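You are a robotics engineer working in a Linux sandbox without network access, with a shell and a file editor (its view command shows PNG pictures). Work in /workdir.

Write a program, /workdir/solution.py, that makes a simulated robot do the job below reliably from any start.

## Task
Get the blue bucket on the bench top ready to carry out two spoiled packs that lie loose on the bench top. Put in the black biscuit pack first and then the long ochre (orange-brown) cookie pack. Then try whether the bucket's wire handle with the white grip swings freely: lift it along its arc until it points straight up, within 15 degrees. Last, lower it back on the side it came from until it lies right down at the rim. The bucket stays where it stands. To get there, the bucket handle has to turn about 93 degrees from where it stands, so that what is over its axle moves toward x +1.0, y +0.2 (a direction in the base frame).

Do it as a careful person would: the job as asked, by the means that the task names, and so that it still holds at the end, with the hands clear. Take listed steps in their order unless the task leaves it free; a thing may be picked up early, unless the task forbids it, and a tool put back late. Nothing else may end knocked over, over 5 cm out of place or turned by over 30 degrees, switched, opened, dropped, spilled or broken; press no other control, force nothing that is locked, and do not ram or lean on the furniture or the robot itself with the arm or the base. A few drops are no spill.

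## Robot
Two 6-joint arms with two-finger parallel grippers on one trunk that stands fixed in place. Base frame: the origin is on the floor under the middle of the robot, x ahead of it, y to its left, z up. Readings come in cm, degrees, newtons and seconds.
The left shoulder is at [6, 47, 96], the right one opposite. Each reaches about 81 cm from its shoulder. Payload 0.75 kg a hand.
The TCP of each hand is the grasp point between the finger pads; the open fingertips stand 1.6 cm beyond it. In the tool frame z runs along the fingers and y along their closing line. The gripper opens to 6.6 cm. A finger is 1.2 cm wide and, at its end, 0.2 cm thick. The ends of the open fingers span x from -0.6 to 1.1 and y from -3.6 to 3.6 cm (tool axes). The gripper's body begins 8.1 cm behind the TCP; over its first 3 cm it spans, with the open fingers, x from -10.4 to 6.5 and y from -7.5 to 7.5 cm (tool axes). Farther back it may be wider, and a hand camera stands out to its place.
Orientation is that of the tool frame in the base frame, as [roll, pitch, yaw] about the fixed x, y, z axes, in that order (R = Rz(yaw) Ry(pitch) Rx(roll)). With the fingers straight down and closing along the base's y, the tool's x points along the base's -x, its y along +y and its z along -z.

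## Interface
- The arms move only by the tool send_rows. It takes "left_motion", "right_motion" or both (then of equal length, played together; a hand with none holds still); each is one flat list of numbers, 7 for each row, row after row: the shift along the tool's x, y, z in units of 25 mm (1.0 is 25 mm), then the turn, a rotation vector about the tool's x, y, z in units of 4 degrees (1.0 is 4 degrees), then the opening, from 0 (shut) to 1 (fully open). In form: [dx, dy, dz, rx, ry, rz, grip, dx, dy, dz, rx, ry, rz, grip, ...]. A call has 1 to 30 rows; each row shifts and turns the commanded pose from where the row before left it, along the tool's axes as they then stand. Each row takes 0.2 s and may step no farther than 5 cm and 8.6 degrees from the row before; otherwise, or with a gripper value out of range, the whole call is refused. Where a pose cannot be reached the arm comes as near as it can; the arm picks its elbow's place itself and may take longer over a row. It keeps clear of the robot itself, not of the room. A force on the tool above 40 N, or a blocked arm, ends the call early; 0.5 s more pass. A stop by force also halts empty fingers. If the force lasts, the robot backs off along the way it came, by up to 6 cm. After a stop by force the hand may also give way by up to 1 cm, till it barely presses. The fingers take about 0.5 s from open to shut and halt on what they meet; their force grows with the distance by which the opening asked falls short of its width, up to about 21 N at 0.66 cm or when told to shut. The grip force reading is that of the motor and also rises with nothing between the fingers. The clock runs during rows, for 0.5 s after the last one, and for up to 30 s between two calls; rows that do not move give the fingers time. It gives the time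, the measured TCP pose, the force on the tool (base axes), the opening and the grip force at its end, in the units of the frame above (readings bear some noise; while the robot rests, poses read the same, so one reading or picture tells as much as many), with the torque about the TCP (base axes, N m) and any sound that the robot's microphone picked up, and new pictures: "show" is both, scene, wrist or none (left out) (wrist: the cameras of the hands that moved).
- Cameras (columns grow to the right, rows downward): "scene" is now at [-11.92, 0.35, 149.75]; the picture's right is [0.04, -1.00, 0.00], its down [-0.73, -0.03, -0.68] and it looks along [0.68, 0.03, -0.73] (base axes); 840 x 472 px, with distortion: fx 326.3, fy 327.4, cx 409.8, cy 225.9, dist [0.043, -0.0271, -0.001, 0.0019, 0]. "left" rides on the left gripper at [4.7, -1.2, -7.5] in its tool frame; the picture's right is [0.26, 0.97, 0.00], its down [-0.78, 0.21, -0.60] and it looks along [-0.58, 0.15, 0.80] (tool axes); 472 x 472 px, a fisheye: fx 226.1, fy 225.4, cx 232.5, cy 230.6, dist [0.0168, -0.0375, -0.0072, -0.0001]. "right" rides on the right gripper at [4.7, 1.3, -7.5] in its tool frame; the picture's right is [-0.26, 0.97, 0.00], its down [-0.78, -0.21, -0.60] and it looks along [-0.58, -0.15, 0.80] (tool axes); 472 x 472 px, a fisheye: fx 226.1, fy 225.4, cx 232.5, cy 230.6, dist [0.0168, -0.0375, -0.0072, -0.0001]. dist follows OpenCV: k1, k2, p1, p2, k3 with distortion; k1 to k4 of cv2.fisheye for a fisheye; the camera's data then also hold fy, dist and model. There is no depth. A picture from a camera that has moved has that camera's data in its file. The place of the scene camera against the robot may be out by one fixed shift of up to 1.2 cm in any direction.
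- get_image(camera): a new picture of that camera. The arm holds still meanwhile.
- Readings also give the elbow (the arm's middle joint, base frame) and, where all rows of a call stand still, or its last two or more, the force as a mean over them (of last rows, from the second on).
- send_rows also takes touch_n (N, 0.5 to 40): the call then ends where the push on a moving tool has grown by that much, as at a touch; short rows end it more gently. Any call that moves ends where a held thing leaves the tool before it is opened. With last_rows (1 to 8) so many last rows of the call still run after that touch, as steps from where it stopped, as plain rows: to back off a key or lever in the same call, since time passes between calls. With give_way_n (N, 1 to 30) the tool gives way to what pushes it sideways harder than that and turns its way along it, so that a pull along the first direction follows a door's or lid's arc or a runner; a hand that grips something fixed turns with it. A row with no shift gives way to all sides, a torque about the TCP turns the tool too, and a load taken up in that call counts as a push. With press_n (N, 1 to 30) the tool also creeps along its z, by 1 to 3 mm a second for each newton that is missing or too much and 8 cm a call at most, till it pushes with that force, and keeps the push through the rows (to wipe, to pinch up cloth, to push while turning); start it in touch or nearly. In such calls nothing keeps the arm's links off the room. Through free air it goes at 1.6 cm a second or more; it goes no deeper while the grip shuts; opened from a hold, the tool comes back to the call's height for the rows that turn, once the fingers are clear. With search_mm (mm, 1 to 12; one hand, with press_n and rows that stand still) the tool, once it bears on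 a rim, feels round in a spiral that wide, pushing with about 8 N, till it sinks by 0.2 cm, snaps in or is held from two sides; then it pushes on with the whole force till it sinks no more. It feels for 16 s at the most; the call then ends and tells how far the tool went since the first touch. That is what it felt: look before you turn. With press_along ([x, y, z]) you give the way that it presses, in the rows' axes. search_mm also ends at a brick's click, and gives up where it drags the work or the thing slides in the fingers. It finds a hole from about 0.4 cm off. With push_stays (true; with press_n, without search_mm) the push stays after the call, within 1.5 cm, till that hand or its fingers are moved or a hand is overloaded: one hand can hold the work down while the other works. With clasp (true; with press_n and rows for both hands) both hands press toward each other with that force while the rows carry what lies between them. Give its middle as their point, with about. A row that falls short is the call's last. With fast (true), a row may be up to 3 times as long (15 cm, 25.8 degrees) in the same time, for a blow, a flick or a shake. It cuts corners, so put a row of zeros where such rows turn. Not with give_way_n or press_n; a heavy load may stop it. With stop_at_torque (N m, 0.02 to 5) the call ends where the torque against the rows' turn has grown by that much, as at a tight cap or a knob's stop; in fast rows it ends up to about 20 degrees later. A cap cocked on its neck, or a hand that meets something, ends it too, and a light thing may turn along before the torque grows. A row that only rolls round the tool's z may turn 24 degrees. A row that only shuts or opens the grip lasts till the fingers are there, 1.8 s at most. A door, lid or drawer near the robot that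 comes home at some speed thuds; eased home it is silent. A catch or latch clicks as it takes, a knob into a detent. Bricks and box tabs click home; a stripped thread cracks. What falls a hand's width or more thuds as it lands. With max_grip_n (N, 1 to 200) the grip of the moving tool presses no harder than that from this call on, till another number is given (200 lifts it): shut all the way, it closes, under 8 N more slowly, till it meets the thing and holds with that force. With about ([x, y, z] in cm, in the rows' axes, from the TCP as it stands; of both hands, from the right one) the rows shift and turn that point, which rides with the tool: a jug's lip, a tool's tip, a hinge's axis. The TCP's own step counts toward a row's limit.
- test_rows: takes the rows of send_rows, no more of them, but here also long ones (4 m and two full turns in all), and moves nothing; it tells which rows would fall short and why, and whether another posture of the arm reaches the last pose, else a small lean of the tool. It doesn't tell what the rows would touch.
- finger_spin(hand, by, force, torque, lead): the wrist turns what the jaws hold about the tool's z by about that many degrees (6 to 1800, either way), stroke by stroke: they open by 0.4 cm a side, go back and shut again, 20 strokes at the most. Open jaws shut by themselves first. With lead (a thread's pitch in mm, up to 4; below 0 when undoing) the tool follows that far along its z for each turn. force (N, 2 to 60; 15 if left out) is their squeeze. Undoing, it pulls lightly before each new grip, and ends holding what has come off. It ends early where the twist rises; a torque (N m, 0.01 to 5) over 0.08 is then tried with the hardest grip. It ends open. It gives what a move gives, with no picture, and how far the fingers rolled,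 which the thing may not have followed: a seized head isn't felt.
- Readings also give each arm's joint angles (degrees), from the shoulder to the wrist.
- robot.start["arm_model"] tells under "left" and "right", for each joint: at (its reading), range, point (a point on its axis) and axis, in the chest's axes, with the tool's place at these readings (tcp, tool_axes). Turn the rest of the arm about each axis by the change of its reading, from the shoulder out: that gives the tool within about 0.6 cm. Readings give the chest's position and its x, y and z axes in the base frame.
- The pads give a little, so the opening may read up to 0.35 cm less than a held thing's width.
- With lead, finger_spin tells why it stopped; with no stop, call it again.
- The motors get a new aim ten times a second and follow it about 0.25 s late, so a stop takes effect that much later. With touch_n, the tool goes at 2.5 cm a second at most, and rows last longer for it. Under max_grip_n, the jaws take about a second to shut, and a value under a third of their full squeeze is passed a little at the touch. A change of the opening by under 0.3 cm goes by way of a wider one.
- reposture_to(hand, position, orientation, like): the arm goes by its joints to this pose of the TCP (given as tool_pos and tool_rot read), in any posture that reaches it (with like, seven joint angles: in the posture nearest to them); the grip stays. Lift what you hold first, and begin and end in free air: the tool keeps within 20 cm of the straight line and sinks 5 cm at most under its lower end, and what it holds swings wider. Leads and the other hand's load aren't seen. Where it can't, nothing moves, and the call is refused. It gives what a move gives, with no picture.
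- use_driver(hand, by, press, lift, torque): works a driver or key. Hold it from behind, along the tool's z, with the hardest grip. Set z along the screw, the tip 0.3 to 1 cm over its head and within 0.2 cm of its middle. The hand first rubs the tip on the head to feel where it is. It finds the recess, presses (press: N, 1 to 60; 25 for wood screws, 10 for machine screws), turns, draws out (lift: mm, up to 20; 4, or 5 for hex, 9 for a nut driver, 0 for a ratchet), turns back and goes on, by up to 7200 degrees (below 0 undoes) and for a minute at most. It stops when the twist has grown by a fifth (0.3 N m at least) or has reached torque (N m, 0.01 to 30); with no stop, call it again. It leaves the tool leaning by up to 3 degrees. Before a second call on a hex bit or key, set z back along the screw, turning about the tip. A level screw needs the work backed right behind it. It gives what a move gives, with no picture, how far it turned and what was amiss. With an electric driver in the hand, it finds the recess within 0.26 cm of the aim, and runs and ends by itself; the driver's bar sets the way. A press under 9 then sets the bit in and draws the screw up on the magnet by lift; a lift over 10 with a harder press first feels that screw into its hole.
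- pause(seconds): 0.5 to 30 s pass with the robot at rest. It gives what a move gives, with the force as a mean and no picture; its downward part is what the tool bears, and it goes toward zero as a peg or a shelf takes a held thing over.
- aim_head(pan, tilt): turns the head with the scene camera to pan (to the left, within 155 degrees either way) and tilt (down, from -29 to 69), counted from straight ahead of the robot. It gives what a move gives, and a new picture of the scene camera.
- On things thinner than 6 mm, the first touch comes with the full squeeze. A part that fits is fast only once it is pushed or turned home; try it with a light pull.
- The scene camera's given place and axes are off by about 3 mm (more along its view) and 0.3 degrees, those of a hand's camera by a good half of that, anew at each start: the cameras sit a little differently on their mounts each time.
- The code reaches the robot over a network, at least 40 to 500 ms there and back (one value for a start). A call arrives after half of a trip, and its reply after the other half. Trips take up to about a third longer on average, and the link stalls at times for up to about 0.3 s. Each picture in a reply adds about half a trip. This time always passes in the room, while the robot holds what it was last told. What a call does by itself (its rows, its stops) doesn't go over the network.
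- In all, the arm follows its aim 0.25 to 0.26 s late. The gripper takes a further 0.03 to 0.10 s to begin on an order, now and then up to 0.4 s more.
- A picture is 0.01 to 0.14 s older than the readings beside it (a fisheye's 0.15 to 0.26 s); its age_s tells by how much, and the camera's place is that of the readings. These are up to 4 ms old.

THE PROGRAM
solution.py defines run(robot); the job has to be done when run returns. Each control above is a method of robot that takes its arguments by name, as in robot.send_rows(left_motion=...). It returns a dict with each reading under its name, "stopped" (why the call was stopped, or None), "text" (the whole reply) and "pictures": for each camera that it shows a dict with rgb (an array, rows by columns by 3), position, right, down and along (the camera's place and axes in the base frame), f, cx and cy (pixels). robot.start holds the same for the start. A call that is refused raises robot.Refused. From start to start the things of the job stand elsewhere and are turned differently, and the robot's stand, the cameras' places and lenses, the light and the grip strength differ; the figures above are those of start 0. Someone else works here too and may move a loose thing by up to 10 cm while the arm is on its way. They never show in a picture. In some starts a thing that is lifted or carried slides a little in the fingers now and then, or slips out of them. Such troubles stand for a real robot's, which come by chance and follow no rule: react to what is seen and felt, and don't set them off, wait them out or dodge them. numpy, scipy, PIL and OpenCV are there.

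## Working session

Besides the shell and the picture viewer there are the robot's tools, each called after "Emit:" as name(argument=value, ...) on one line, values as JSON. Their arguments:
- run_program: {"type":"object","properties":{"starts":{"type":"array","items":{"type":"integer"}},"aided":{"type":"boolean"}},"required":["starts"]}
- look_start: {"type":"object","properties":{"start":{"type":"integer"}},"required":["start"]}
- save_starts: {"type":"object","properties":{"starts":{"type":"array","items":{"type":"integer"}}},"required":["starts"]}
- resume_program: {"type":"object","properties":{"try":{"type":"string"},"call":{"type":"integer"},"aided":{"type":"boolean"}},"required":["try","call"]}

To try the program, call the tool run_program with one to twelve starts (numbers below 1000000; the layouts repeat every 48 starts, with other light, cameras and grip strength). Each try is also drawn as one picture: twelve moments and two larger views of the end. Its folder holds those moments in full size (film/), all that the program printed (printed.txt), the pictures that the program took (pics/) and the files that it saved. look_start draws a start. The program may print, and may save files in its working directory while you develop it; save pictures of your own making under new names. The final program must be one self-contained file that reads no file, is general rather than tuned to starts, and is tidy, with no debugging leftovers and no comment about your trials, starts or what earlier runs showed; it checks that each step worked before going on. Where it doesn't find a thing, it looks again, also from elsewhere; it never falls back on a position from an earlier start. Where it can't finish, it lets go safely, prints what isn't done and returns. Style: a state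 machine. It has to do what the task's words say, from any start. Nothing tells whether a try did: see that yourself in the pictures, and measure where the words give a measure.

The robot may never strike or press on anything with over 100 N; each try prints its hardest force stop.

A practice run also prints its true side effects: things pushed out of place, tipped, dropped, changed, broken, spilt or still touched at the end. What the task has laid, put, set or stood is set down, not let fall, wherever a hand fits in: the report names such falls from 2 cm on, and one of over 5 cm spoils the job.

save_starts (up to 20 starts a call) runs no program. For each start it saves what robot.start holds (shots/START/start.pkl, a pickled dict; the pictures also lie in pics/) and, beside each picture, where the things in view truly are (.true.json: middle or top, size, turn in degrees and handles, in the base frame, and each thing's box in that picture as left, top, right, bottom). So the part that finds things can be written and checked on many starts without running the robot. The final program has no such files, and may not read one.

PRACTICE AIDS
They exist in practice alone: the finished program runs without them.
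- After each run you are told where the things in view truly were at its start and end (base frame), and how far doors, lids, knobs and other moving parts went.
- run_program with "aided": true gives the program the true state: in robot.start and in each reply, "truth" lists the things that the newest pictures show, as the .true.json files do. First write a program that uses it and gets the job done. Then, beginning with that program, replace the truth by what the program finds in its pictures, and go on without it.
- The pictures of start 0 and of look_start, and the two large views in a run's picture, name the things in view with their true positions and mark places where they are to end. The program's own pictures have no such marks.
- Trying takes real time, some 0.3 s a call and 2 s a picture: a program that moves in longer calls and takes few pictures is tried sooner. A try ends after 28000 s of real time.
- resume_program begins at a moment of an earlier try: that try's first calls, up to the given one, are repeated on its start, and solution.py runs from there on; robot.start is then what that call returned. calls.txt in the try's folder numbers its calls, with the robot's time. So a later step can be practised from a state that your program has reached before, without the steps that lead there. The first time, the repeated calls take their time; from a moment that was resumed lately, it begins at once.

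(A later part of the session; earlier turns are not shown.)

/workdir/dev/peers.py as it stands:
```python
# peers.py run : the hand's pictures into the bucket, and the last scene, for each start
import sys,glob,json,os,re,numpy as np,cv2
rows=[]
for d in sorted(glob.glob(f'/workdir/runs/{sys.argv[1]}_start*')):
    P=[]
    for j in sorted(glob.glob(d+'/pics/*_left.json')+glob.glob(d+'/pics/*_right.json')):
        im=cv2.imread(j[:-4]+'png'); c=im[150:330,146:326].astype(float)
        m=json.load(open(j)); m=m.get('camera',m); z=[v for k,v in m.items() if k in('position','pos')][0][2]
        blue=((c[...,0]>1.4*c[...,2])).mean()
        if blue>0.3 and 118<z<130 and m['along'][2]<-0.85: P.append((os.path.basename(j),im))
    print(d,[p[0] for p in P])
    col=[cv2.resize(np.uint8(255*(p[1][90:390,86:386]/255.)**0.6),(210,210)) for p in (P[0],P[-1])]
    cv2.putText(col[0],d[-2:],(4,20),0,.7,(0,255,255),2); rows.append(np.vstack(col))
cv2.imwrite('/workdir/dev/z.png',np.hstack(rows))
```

View /workdir/dev/z.png

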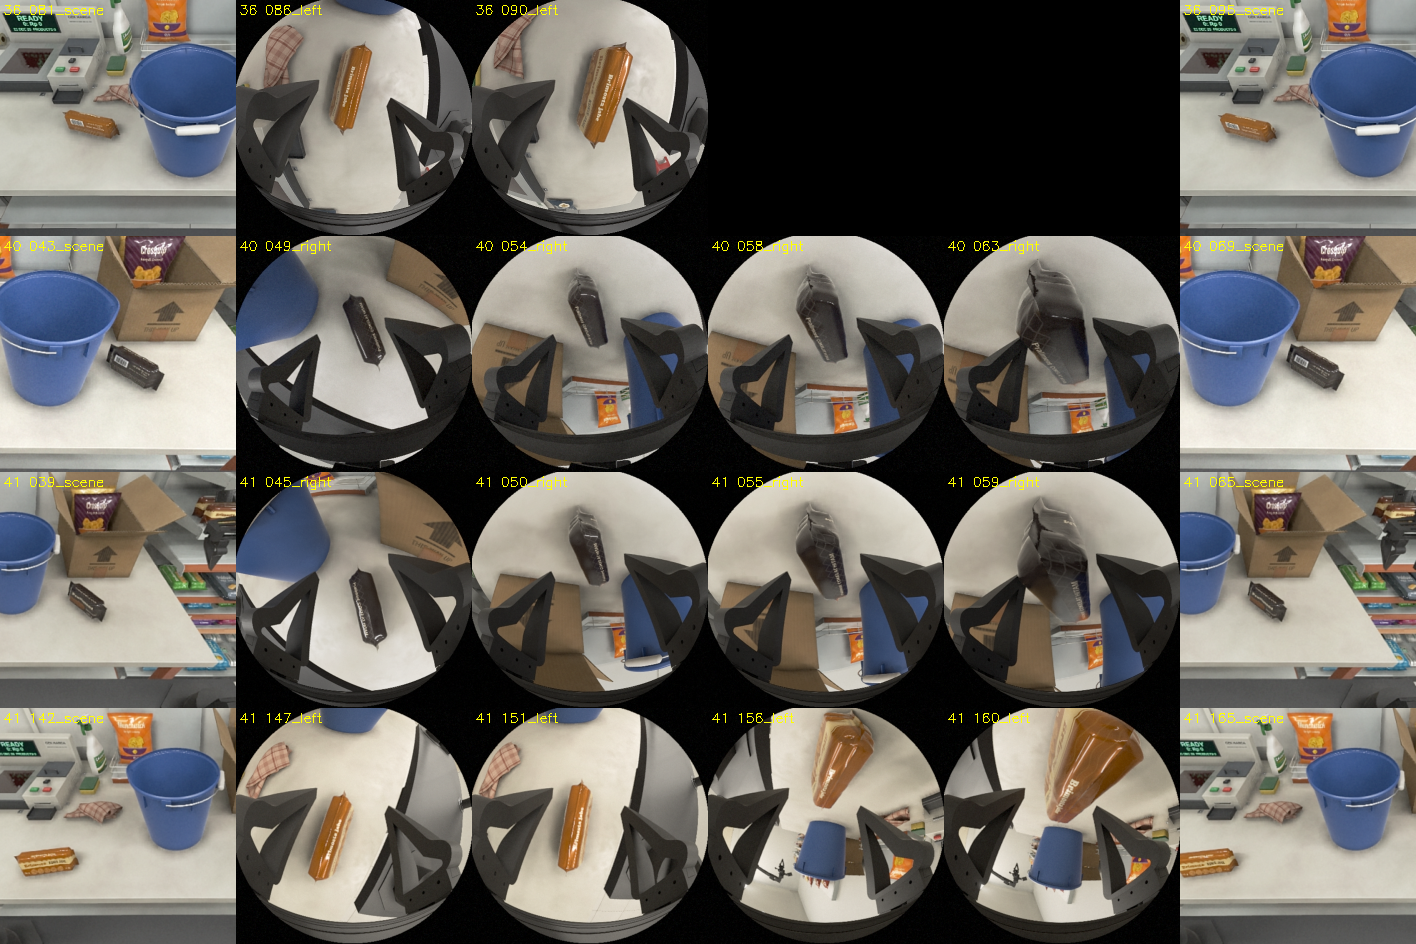

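Emit:
run_program(starts=[42,43,44,45,46,47])

```text
start 42: the program ran to its end; ended at 445 s after 162 calls; force stops 0; side effects: none; picture: runs/056_start42/film.png
truly, at the start (base frame, cm): chocolate biscuit pack middle [40.4, -35.1, 88.7], turned 149.0 degrees; bucket middle [47.0, 1.2, 98.2], turned -113.0 degrees; cookie pack middle [44.7, 39.6, 88.3], turned 77.0 degrees; bucket handle middle [34.8, 6.4, 108.8], turned to 93.0 degrees (shut 93.0, open -93.0); stock carton left flap middle [58.8, -37.0, 108.6], turned to 52.3 degrees (shut -90.0, open 60.0)
truly, at the end (base frame, cm): chocolate biscuit pack middle [46.9, -0.4, 89.1]; bucket middle [47.4, 1.1, 98.2], turned -110.0 degrees; cookie pack middle [47.6, 0.0, 95.8]; bucket handle middle [35.0, 5.7, 108.8], turned to 93.0 degrees (shut 93.0, open -93.0); stock carton left flap middle [58.8, -37.0, 108.6], turned to 52.3 degrees (shut -90.0, open 60.0)
truly, parts that move: bucket handle turns from 93 (shut) to -93 (open) degrees: 93 at the start, 4.8 to 93 on the way, 93 at the end; stock carton left flap turns from -90 (shut) to 60 (open) degrees: 52.3 at the start, 52.3 to 52.3 on the way, 52.3 at the end; clear key slides from 0 (shut) to 3 (open) mm: -0 at the start, -0 to -0 on the way, -0 at the end; print key slides from 0 (shut) to 3 (open) mm: -0 at the start, -0 to -0 on the way, -0 at the end; stock carton back flap turns from -90 (shut) to 60 (open) degrees: 38.2 at the start, 38.2 to 38.2 on the way, 38.2 at the end; stock carton front flap turns from -90 (shut) to 60 (open) degrees: 55.4 at the start, 55.4 to 55.4 on the way, 55.4 at the end; station power switch turns from -12 (shut) to 12 (open) degrees: 12 at the start, 12 to 12 on the way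, 12 at the end; label roll lid turns from 0 (shut) to 93 (open) degrees: -0 at the start, -0 to -0 on the way, -0 at the end
The black biscuit pack is in the bucket.
The ochre cookie pack is in the bucket.
The handle swings up freely.
The handle lies at the rim again. All is done.

start 43: the program ran to its end; ended at 600 s after 242 calls; force stops 0; side effects: none; picture: runs/056_start43/film.png
truly, at the start (base frame, cm): chocolate biscuit pack middle [33.6, -23.6, 88.7], turned -87.0 degrees; bucket middle [44.5, 8.1, 98.2], turned -96.0 degrees; cookie pack middle [43.1, 42.4, 88.3], turned -113.0 degrees; bucket handle middle [31.3, 9.6, 108.8], turned to 93.0 degrees (shut 93.0, open -93.0); stock carton left flap middle [58.8, -32.0, 108.6], turned to 52.3 degrees (shut -90.0, open 60.0)
truly, at the end (base frame, cm): bucket middle [45.3, 7.6, 98.2], turned -96.0 degrees; cookie pack middle [45.6, 3.5, 95.7]; bucket handle middle [32.1, 9.0, 108.8], turned to 93.0 degrees (shut 93.0, open -93.0); stock carton left flap middle [58.8, -32.0, 108.6], turned to 52.3 degrees (shut -90.0, open 60.0)
truly, parts that move: bucket handle turns from 93 (shut) to -93 (open) degrees: 93 at the start, 5.5 to 93 on the way, 93 at the end; stock carton left flap turns from -90 (shut) to 60 (open) degrees: 52.3 at the start, 52.3 to 52.3 on the way, 52.3 at the end; clear key slides from 0 (shut) to 3 (open) mm: -0 at the start, -0 to -0 on the way, -0 at the end; print key slides from 0 (shut) to 3 (open) mm: -0 at the start, -0 to -0 on the way, -0 at the end; station power switch turns from -12 (shut) to 12 (open) degrees: 12 at the start, 12 to 12 on the way, 12 at the end; stock carton back flap turns from -90 (shut) to 60 (open) degrees: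 38.2 at the start, 38.2 to 38.2 on the way, 38.2 at the end; label roll lid turns from 0 (shut) to 93 (open) degrees: -0 at the start, -0 to -0 on the way, -0 at the end
The black biscuit pack is in the bucket.
The ochre cookie pack is in the bucket.
Trouble in pass_rim: the left arm was stopped in row 1 (left hand): the held thing left the tool; the commanded pose is now the measured one
The handle swings up freely.
The handle lies at the rim again. All is done.

start 44: the program ran to its end; ended at 441 s after 162 calls; force stops 0; side effects: none; picture: runs/056_start44/film.png
truly, at the start (base frame, cm): chocolate biscuit pack middle [39.0, -21.8, 88.7], turned -8.0 degrees; bucket middle [44.9, 3.2, 98.2], turned -17.0 degrees; cookie pack middle [29.5, 34.1, 88.3], turned 1.0 degrees; bucket handle middle [41.0, -9.5, 108.8], turned to 93.0 degrees (shut 93.0, open -93.0); stock carton left flap middle [53.8, -32.0, 108.6], turned to 52.3 degrees (shut -90.0, open 60.0); clear key middle [64.0, 54.5, 93.3], slid to -0.0 (shut 0.0, open 0.3); checked cloth middle [58.5, 34.4, 86.9], its own corners [[55.6, 33.6, 85.1], [61.9, 27.8, 85.3], [52.6, 32.1, 85.2], [56.0, 47.9, 85.5]], 17% lying open; print key middle [64.0, 59.5, 93.3], slid to -0.0 (shut 0.0, open 0.3); cookie pack middle [63.9, -73.3, 109.2], turned -93.0 degrees
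truly, at the end (base frame, cm): bucket middle [44.7, 3.5, 98.2], turned -17.0 degrees; cookie pack middle [43.5, 3.0, 95.6]; bucket handle middle [40.7, -9.2, 108.8], turned to 93.0 degrees (shut 93.0, open -93.0); stock carton left flap middle [53.8, -32.0, 108.6], turned to 52.3 degrees (shut -90.0, open 60.0); clear key middle [64.0, 54.5, 93.3], slid to -0.0 (shut 0.0, open 0.3); checked cloth middle [58.5, 34.4, 86.9], its own corners [[55.6, 33.6, 85.1], [61.9, 27.8, 85.3], [52.6, 32.1, 85.2], [56.0, 47.9, 85.5]], 17% lying open; print key middle [64.0, 59.5, 93.3], slid to -0.0 (shut 0.0, open 0.3); cookie pack middle [63.9, -73.3, 109.2], turned -93.0 degrees
truly, parts that move: bucket handle turns from 93 (shut) to -93 (open) degrees: 93 at the start, 5.2 to 93 on the way, 93 at the end; stock carton left flap turns from -90 (shut) to 60 (open) degrees: 52.3 at the start, 52.3 to 52.3 on the way, 52.3 at the end; clear key slides from 0 (shut) to 3 (open) mm: -0 at the start, -0 to -0 on the way, -0 at the end; print key slides from 0 (shut) to 3 (open) mm: -0 at the start, -0 to -0 on the way, -0 at the end; stock carton back flap turns from -90 (shut) to 60 (open) degrees: 38.2 at the start, 38.2 to 38.2 on the way, 38.2 at the end; stock carton front flap turns from -90 (shut) to 60 (open) degrees: 55.4 at the start, 55.4 to 55.4 on the way, 55.4 at the end; station power switch turns from -12 (shut) to 12 (open) degrees: 12 at the start, 12 to 12 on the way, 12 at the end; spray bottle trigger turns from 0 (shut) to 20 (open) degrees: -0 at the start, -0 to -0 on the way, -0 at the end
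The black biscuit pack is in the bucket.
The ochre cookie pack is in the bucket.
The handle swings up freely.
The handle lies at the rim again. All is done.

start 45: the program ran to its end; ended at 401 s after 162 calls; force stops 0; side effects: none; picture: runs/056_start45/film.png
truly, at the start (base frame, cm): chocolate biscuit pack middle [31.6, -35.3, 88.7], turned 157.0 degrees; bucket middle [40.6, 1.7, 98.2], turned -8.0 degrees; cookie pack middle [40.8, 33.1, 88.3], turned -17.0 degrees; bucket handle middle [38.7, -11.4, 108.8], turned to 93.0 degrees (shut 93.0, open -93.0); stock carton left flap middle [53.8, -37.0, 108.6], turned to 52.3 degrees (shut -90.0, open 60.0); clear key middle [64.0, 49.5, 93.3], slid to -0.0 (shut 0.0, open 0.3); print key middle [64.0, 54.5, 93.3], slid to -0.0 (shut 0.0, open 0.3); checked cloth middle [58.5, 29.4, 86.9], its own corners [[55.6, 28.6, 85.1], [61.9, 22.8, 85.3], [52.6, 27.1, 85.2], [56.0, 42.9, 85.5]], 17% lying open
truly, at the end (base frame, cm): chocolate biscuit pack middle [40.2, 1.1, 89.1]; bucket middle [40.5, 1.9, 98.2], turned -9.0 degrees; cookie pack middle [40.4, 0.5, 95.6]; bucket handle middle [38.3, -11.2, 108.8], turned to 93.0 degrees (shut 93.0, open -93.0); stock carton left flap middle [53.8, -37.0, 108.6], turned to 52.3 degrees (shut -90.0, open 60.0); clear key middle [64.0, 49.5, 93.3], slid to -0.0 (shut 0.0, open 0.3); print key middle [64.0, 54.5, 93.3], slid to -0.0 (shut 0.0, open 0.3); checked cloth middle [58.5, 29.4, 86.9], its own corners [[55.6, 28.6, 85.1], [61.9, 22.8, 85.3], [52.6, 27.1, 85.2], [56.0, 42.9, 85.5]], 17% lying open
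truly, parts that move: bucket handle turns from 93 (shut) to -93 (open) degrees: 93 at the start, 4.8 to 93 on the way, 93 at the end; stock carton left flap turns from -90 (shut) to 60 (open) degrees: 52.3 at the start, 52.3 to 52.3 on the way, 52.3 at the end; clear key slides from 0 (shut) to 3 (open) mm: -0 at the start, -0 to -0 on the way, -0 at the end; print key slides from 0 (shut) to 3 (open) mm: -0 at the start, -0 to -0 on the way, -0 at the end; station power switch turns from -12 (shut) to 12 (open) degrees: 12 at the start, 12 to 12 on the way, 12 at the end; stock carton back flap turns from -90 (shut) to 60 (open) degrees: 38.2 at the start, 38.2 to 38.2 on the way, 38.2 at the end; label roll lid turns from 0 (shut) to 93 (open) degrees: -0 at the start, -0 to -0 on the way, -0 at the end; spray bottle trigger turns from 0 (shut) to 20 (open) degrees: -0 at the start, -0 to -0 on the way, -0 at the end
The black biscuit pack is in the bucket.
The ochre cookie pack is in the bucket.
The handle swings up freely.
The handle lies at the rim again. All is done.

start 46: the program ran to its end; ended at 577 s after 227 calls; force stops 0; side effects: none; picture: runs/056_start46/film.png
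truly, at the start (base frame, cm): chocolate biscuit pack middle [35.4, -29.4, 88.7], turned -158.0 degrees; bucket middle [47.5, 6.9, 98.2], turned -79.0 degrees; cookie pack middle [35.7, 48.9, 88.3], turned 159.0 degrees; bucket handle middle [34.5, 4.4, 108.8], turned to 93.0 degrees (shut 93.0, open -93.0); stock carton left flap middle [58.8, -32.0, 108.6], turned to 52.3 degrees (shut -90.0, open 60.0)
truly, at the end (base frame, cm): bucket middle [47.5, 7.1, 98.2], turned -79.0 degrees; cookie pack middle [54.1, 7.4, 93.1]; bucket handle middle [34.5, 4.6, 108.8], turned to 93.0 degrees (shut 93.0, open -93.0); stock carton left flap middle [58.8, -32.0, 108.6], turned to 52.3 degrees (shut -90.0, open 60.0)
truly, parts that move: bucket handle turns from 93 (shut) to -93 (open) degrees: 93 at the start, 4.3 to 93 on the way, 93 at the end; stock carton left flap turns from -90 (shut) to 60 (open) degrees: 52.3 at the start, 52.3 to 52.3 on the way, 52.3 at the end; clear key slides from 0 (shut) to 3 (open) mm: -0 at the start, -0 to -0 on the way, -0 at the end; print key slides from 0 (shut) to 3 (open) mm: -0 at the start, -0 to -0 on the way, -0 at the end; stock carton back flap turns from -90 (shut) to 60 (open) degrees: 38.2 at the start, 38.2 to 38.2 on the way, 38.2 at the end; station power switch turns from -12 (shut) to 12 (open) degrees: 12 at the start, 12 to 12 on the way, 12 at the end; label roll lid turns from 0 (shut) to 93 (open) degrees: -0 at the start, -0 to -0 on the way, -0 at the end
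Trouble in grasp: the black biscuit pack is not between the fingers
The black biscuit pack is in the bucket.
The ochre cookie pack is in the bucket.
The handle swings up freely.
The handle lies at the rim again. All is done.

start 47: the program ran to its end; ended at 406 s after 171 calls; force stops 0; side effects: none; picture: runs/056_start47/film.png
truly, at the start (base frame, cm): chocolate biscuit pack middle [39.5, -29.3, 88.7], turned -16.0 degrees; bucket middle [43.6, 2.6, 98.2], turned -14.0 degrees; cookie pack middle [44.2, 39.0, 88.3], turned -43.0 degrees; bucket handle middle [40.5, -10.3, 108.8], turned to 93.0 degrees (shut 93.0, open -93.0); stock carton left flap middle [58.8, -37.0, 108.6], turned to 52.3 degrees (shut -90.0, open 60.0)
truly, at the end (base frame, cm): bucket middle [43.5, 2.8, 98.2], turned -15.0 degrees; cookie pack middle [45.5, 2.0, 95.4]; bucket handle middle [40.1, -10.1, 108.8], turned to 93.0 degrees (shut 93.0, open -93.0); stock carton left flap middle [58.8, -37.0, 108.6], turned to 52.3 degrees (shut -90.0, open 60.0); clear key middle [69.0, 49.5, 93.3], slid to -0.0 (shut 0.0, open 0.3)
truly, parts that move: bucket handle turns from 93 (shut) to -93 (open) degrees: 93 at the start, 4.7 to 93 on the way, 93 at the end; stock carton left flap turns from -90 (shut) to 60 (open) degrees: 52.3 at the start, 52.3 to 52.3 on the way, 52.3 at the end; clear key slides from 0 (shut) to 3 (open) mm: -0 at the start, -0 to -0 on the way, -0 at the end; print key slides from 0 (shut) to 3 (open) mm: -0 at the start, -0 to -0 on the way, -0 at the end; station power switch turns from -12 (shut) to 12 (open) degrees: 12 at the start, 12 to 12 on the way, 12 at the end; stock carton back flap turns from -90 (shut)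 to 60 (open) degrees: 38.2 at the start, 38.2 to 38.2 on the way, 38.2 at the end; label roll lid turns from 0 (shut) to 93 (open) degrees: -0 at the start, -0 to -0 on the way, -0 at the end
The black biscuit pack is in the bucket.
The ochre cookie pack is in the bucket.
The handle swings up freely.
The handle lies at the rim again. All is done.
```

```bash
cd /workdir && cmp solution.py dev/solution_final1.py && python3 dev/peers.py 056; for s in 43 46; do echo $s $(ls runs/056_start$s/pics/*.png | xargs -n1 basename | sed 's/.png//; s/_scene/S/; s/_left/l/; s/_right/r/' | awk '$0+0>36' | tr '\n' ' '); done
```

```text
/workdir/runs/056_start42 ['082_right.json', '124_left.json']
/workdir/runs/056_start43 ['117_left.json', '155_left.json']
/workdir/runs/056_start44 ['081_right.json', '121_left.json']
/workdir/runs/056_start45 ['019_left.json', '082_right.json', '122_left.json']
/workdir/runs/056_start46 ['147_left.json', '189_left.json']
/workdir/runs/056_start47 ['082_right.json', '121_left.json']
43 040r 043S 048r 053r 058r 063r 082l 089l 094l 098l 106S 117l 119S 124l 128l 132l 137l 143S 155l 158S 161S 162S 164l 165S 175S 177S 179S 181S 183S 190S 193S 194S 196l 197S 206S 208l 209S 225S 227S 229S 231S 233S 262S 264S 266S 268S 270S 274S
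46 038r 041S 047r 053r 058r 062r 068S 075r 080r 084r 088r 109l 116l 125l 129l 136S 147l 150S 155l 160l 166l 171l 178S 189l 193S 196S 197S 199l 200S 208S 210S 212S 214S 216S 249S 251S 253S 255S 257S 261S
```

View /workdir/dev/z.png

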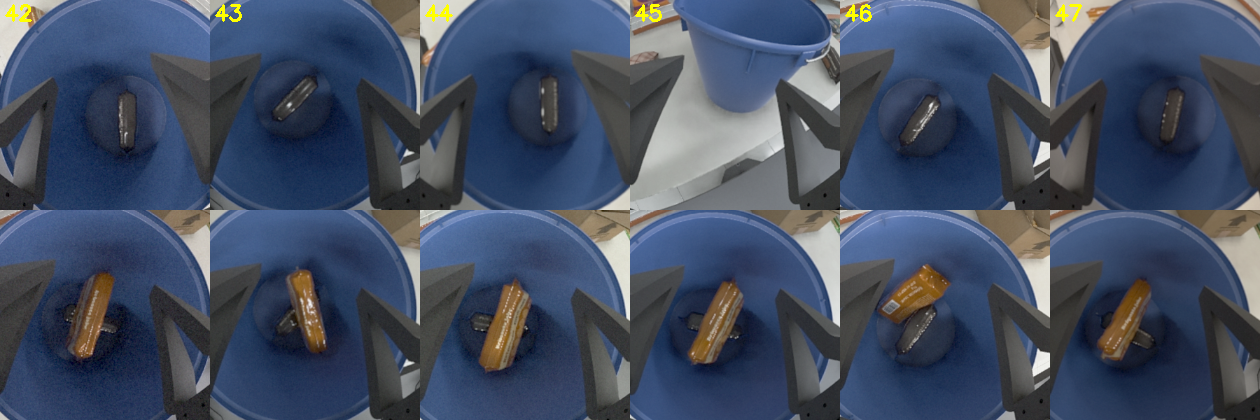

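View /workdir/runs/056_start43/film.png

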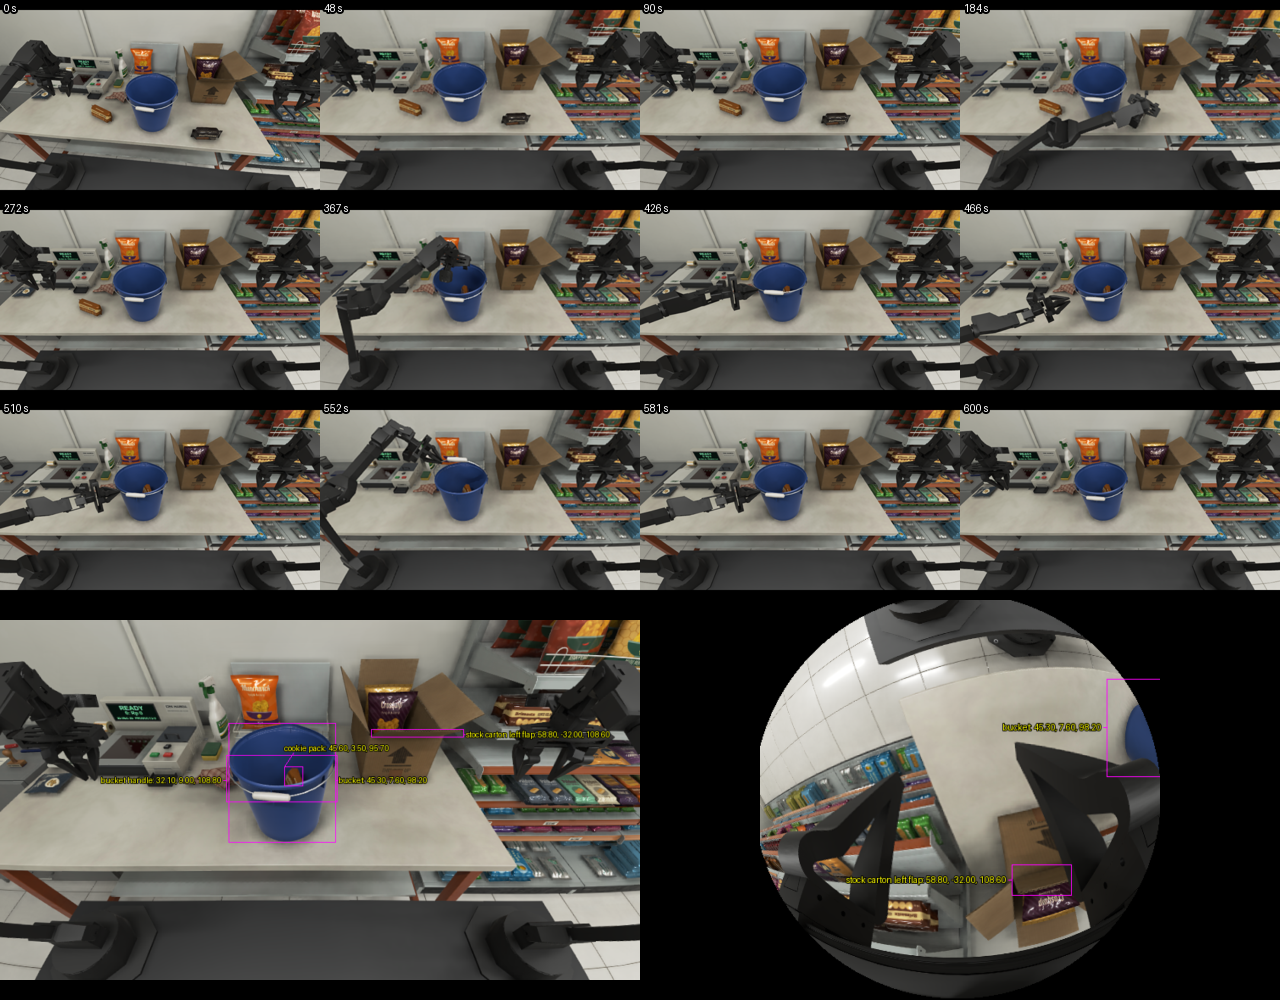

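```bash
cd /workdir && python3 - <<'EOF'
import cv2,numpy as np
R={43:['165_scene','175_scene','179_scene','181_scene','183_scene','190_scene'],46:['041_scene','047_right','053_right','058_right','062_right','068_scene']}
rows=[]
for s,N in R.items():
    o=[]
    for n in N:
        im=cv2.imread(f'runs/056_start{s}/pics/{n}.png')
        if im.shape[1]>700: im=im[120:310,250:440] if s==43 else im[70:400,380:710]
        im=cv2.resize((255*(im/255.)**0.75).astype(np.uint8),(250,250),interpolation=cv2.INTER_AREA); cv2.putText(im,f'{s} {n}',(3,14),0,.45,(0,255,255),1); o.append(im)
    rows.append(np.hstack(o))
cv2.imwrite('dev/z.png',np.vstack(rows))
EOF
awk '$2>415 && $2<462' runs/056_start43/calls.txt | cut -c1-150 | tr '\n' ';'; grep -c . solution.py; cmp solution.py dev/solution_final1.py && echo same
```

```text
145 415.8 s send_rows;146 417.1 s aim_head;147 420.0 s send_rows;148 421.3 s aim_head;149 424.2 s send_rows;150 425.5 s aim_head;151 428.5 s send_rows;152 429.8 s aim_head;153 431.6 s send_rows;154 432.6 s send_rows;155 433.9 s pause;156 436.0 s send_rows;157 438.3 s send_rows;158 442.2 s send_rows;159 443.5 s aim_head;160 457.4 s send_rows;161 458.6 s send_rows;162 459.9 s aim_head;163 461.4 s aim_head;1541
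same
```

View /workdir/dev/z.png

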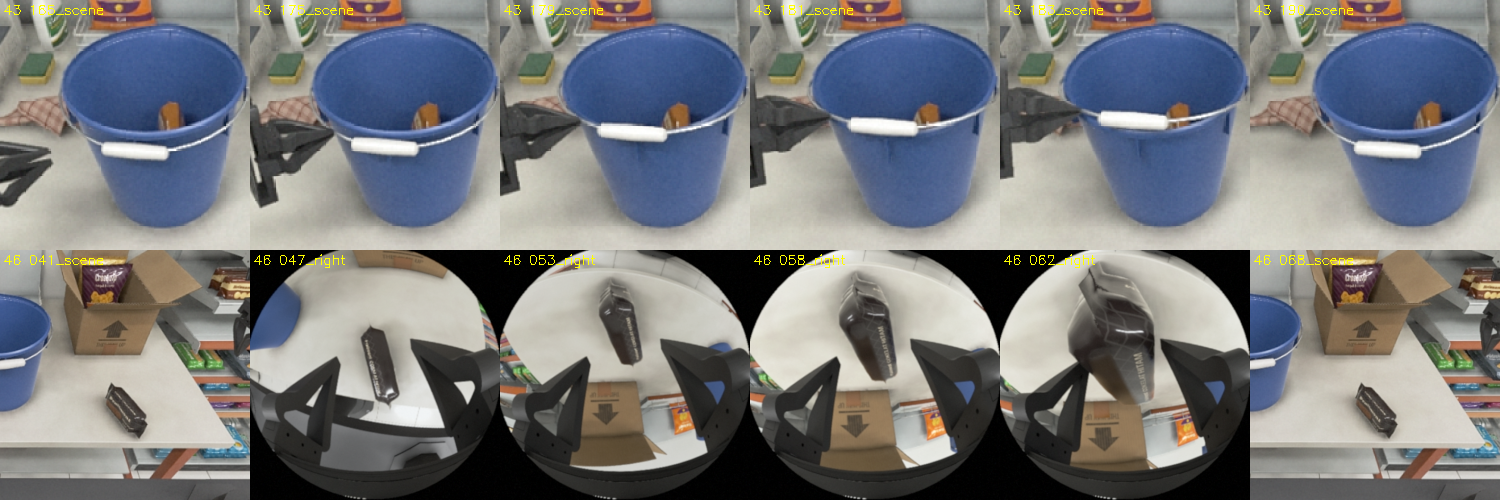

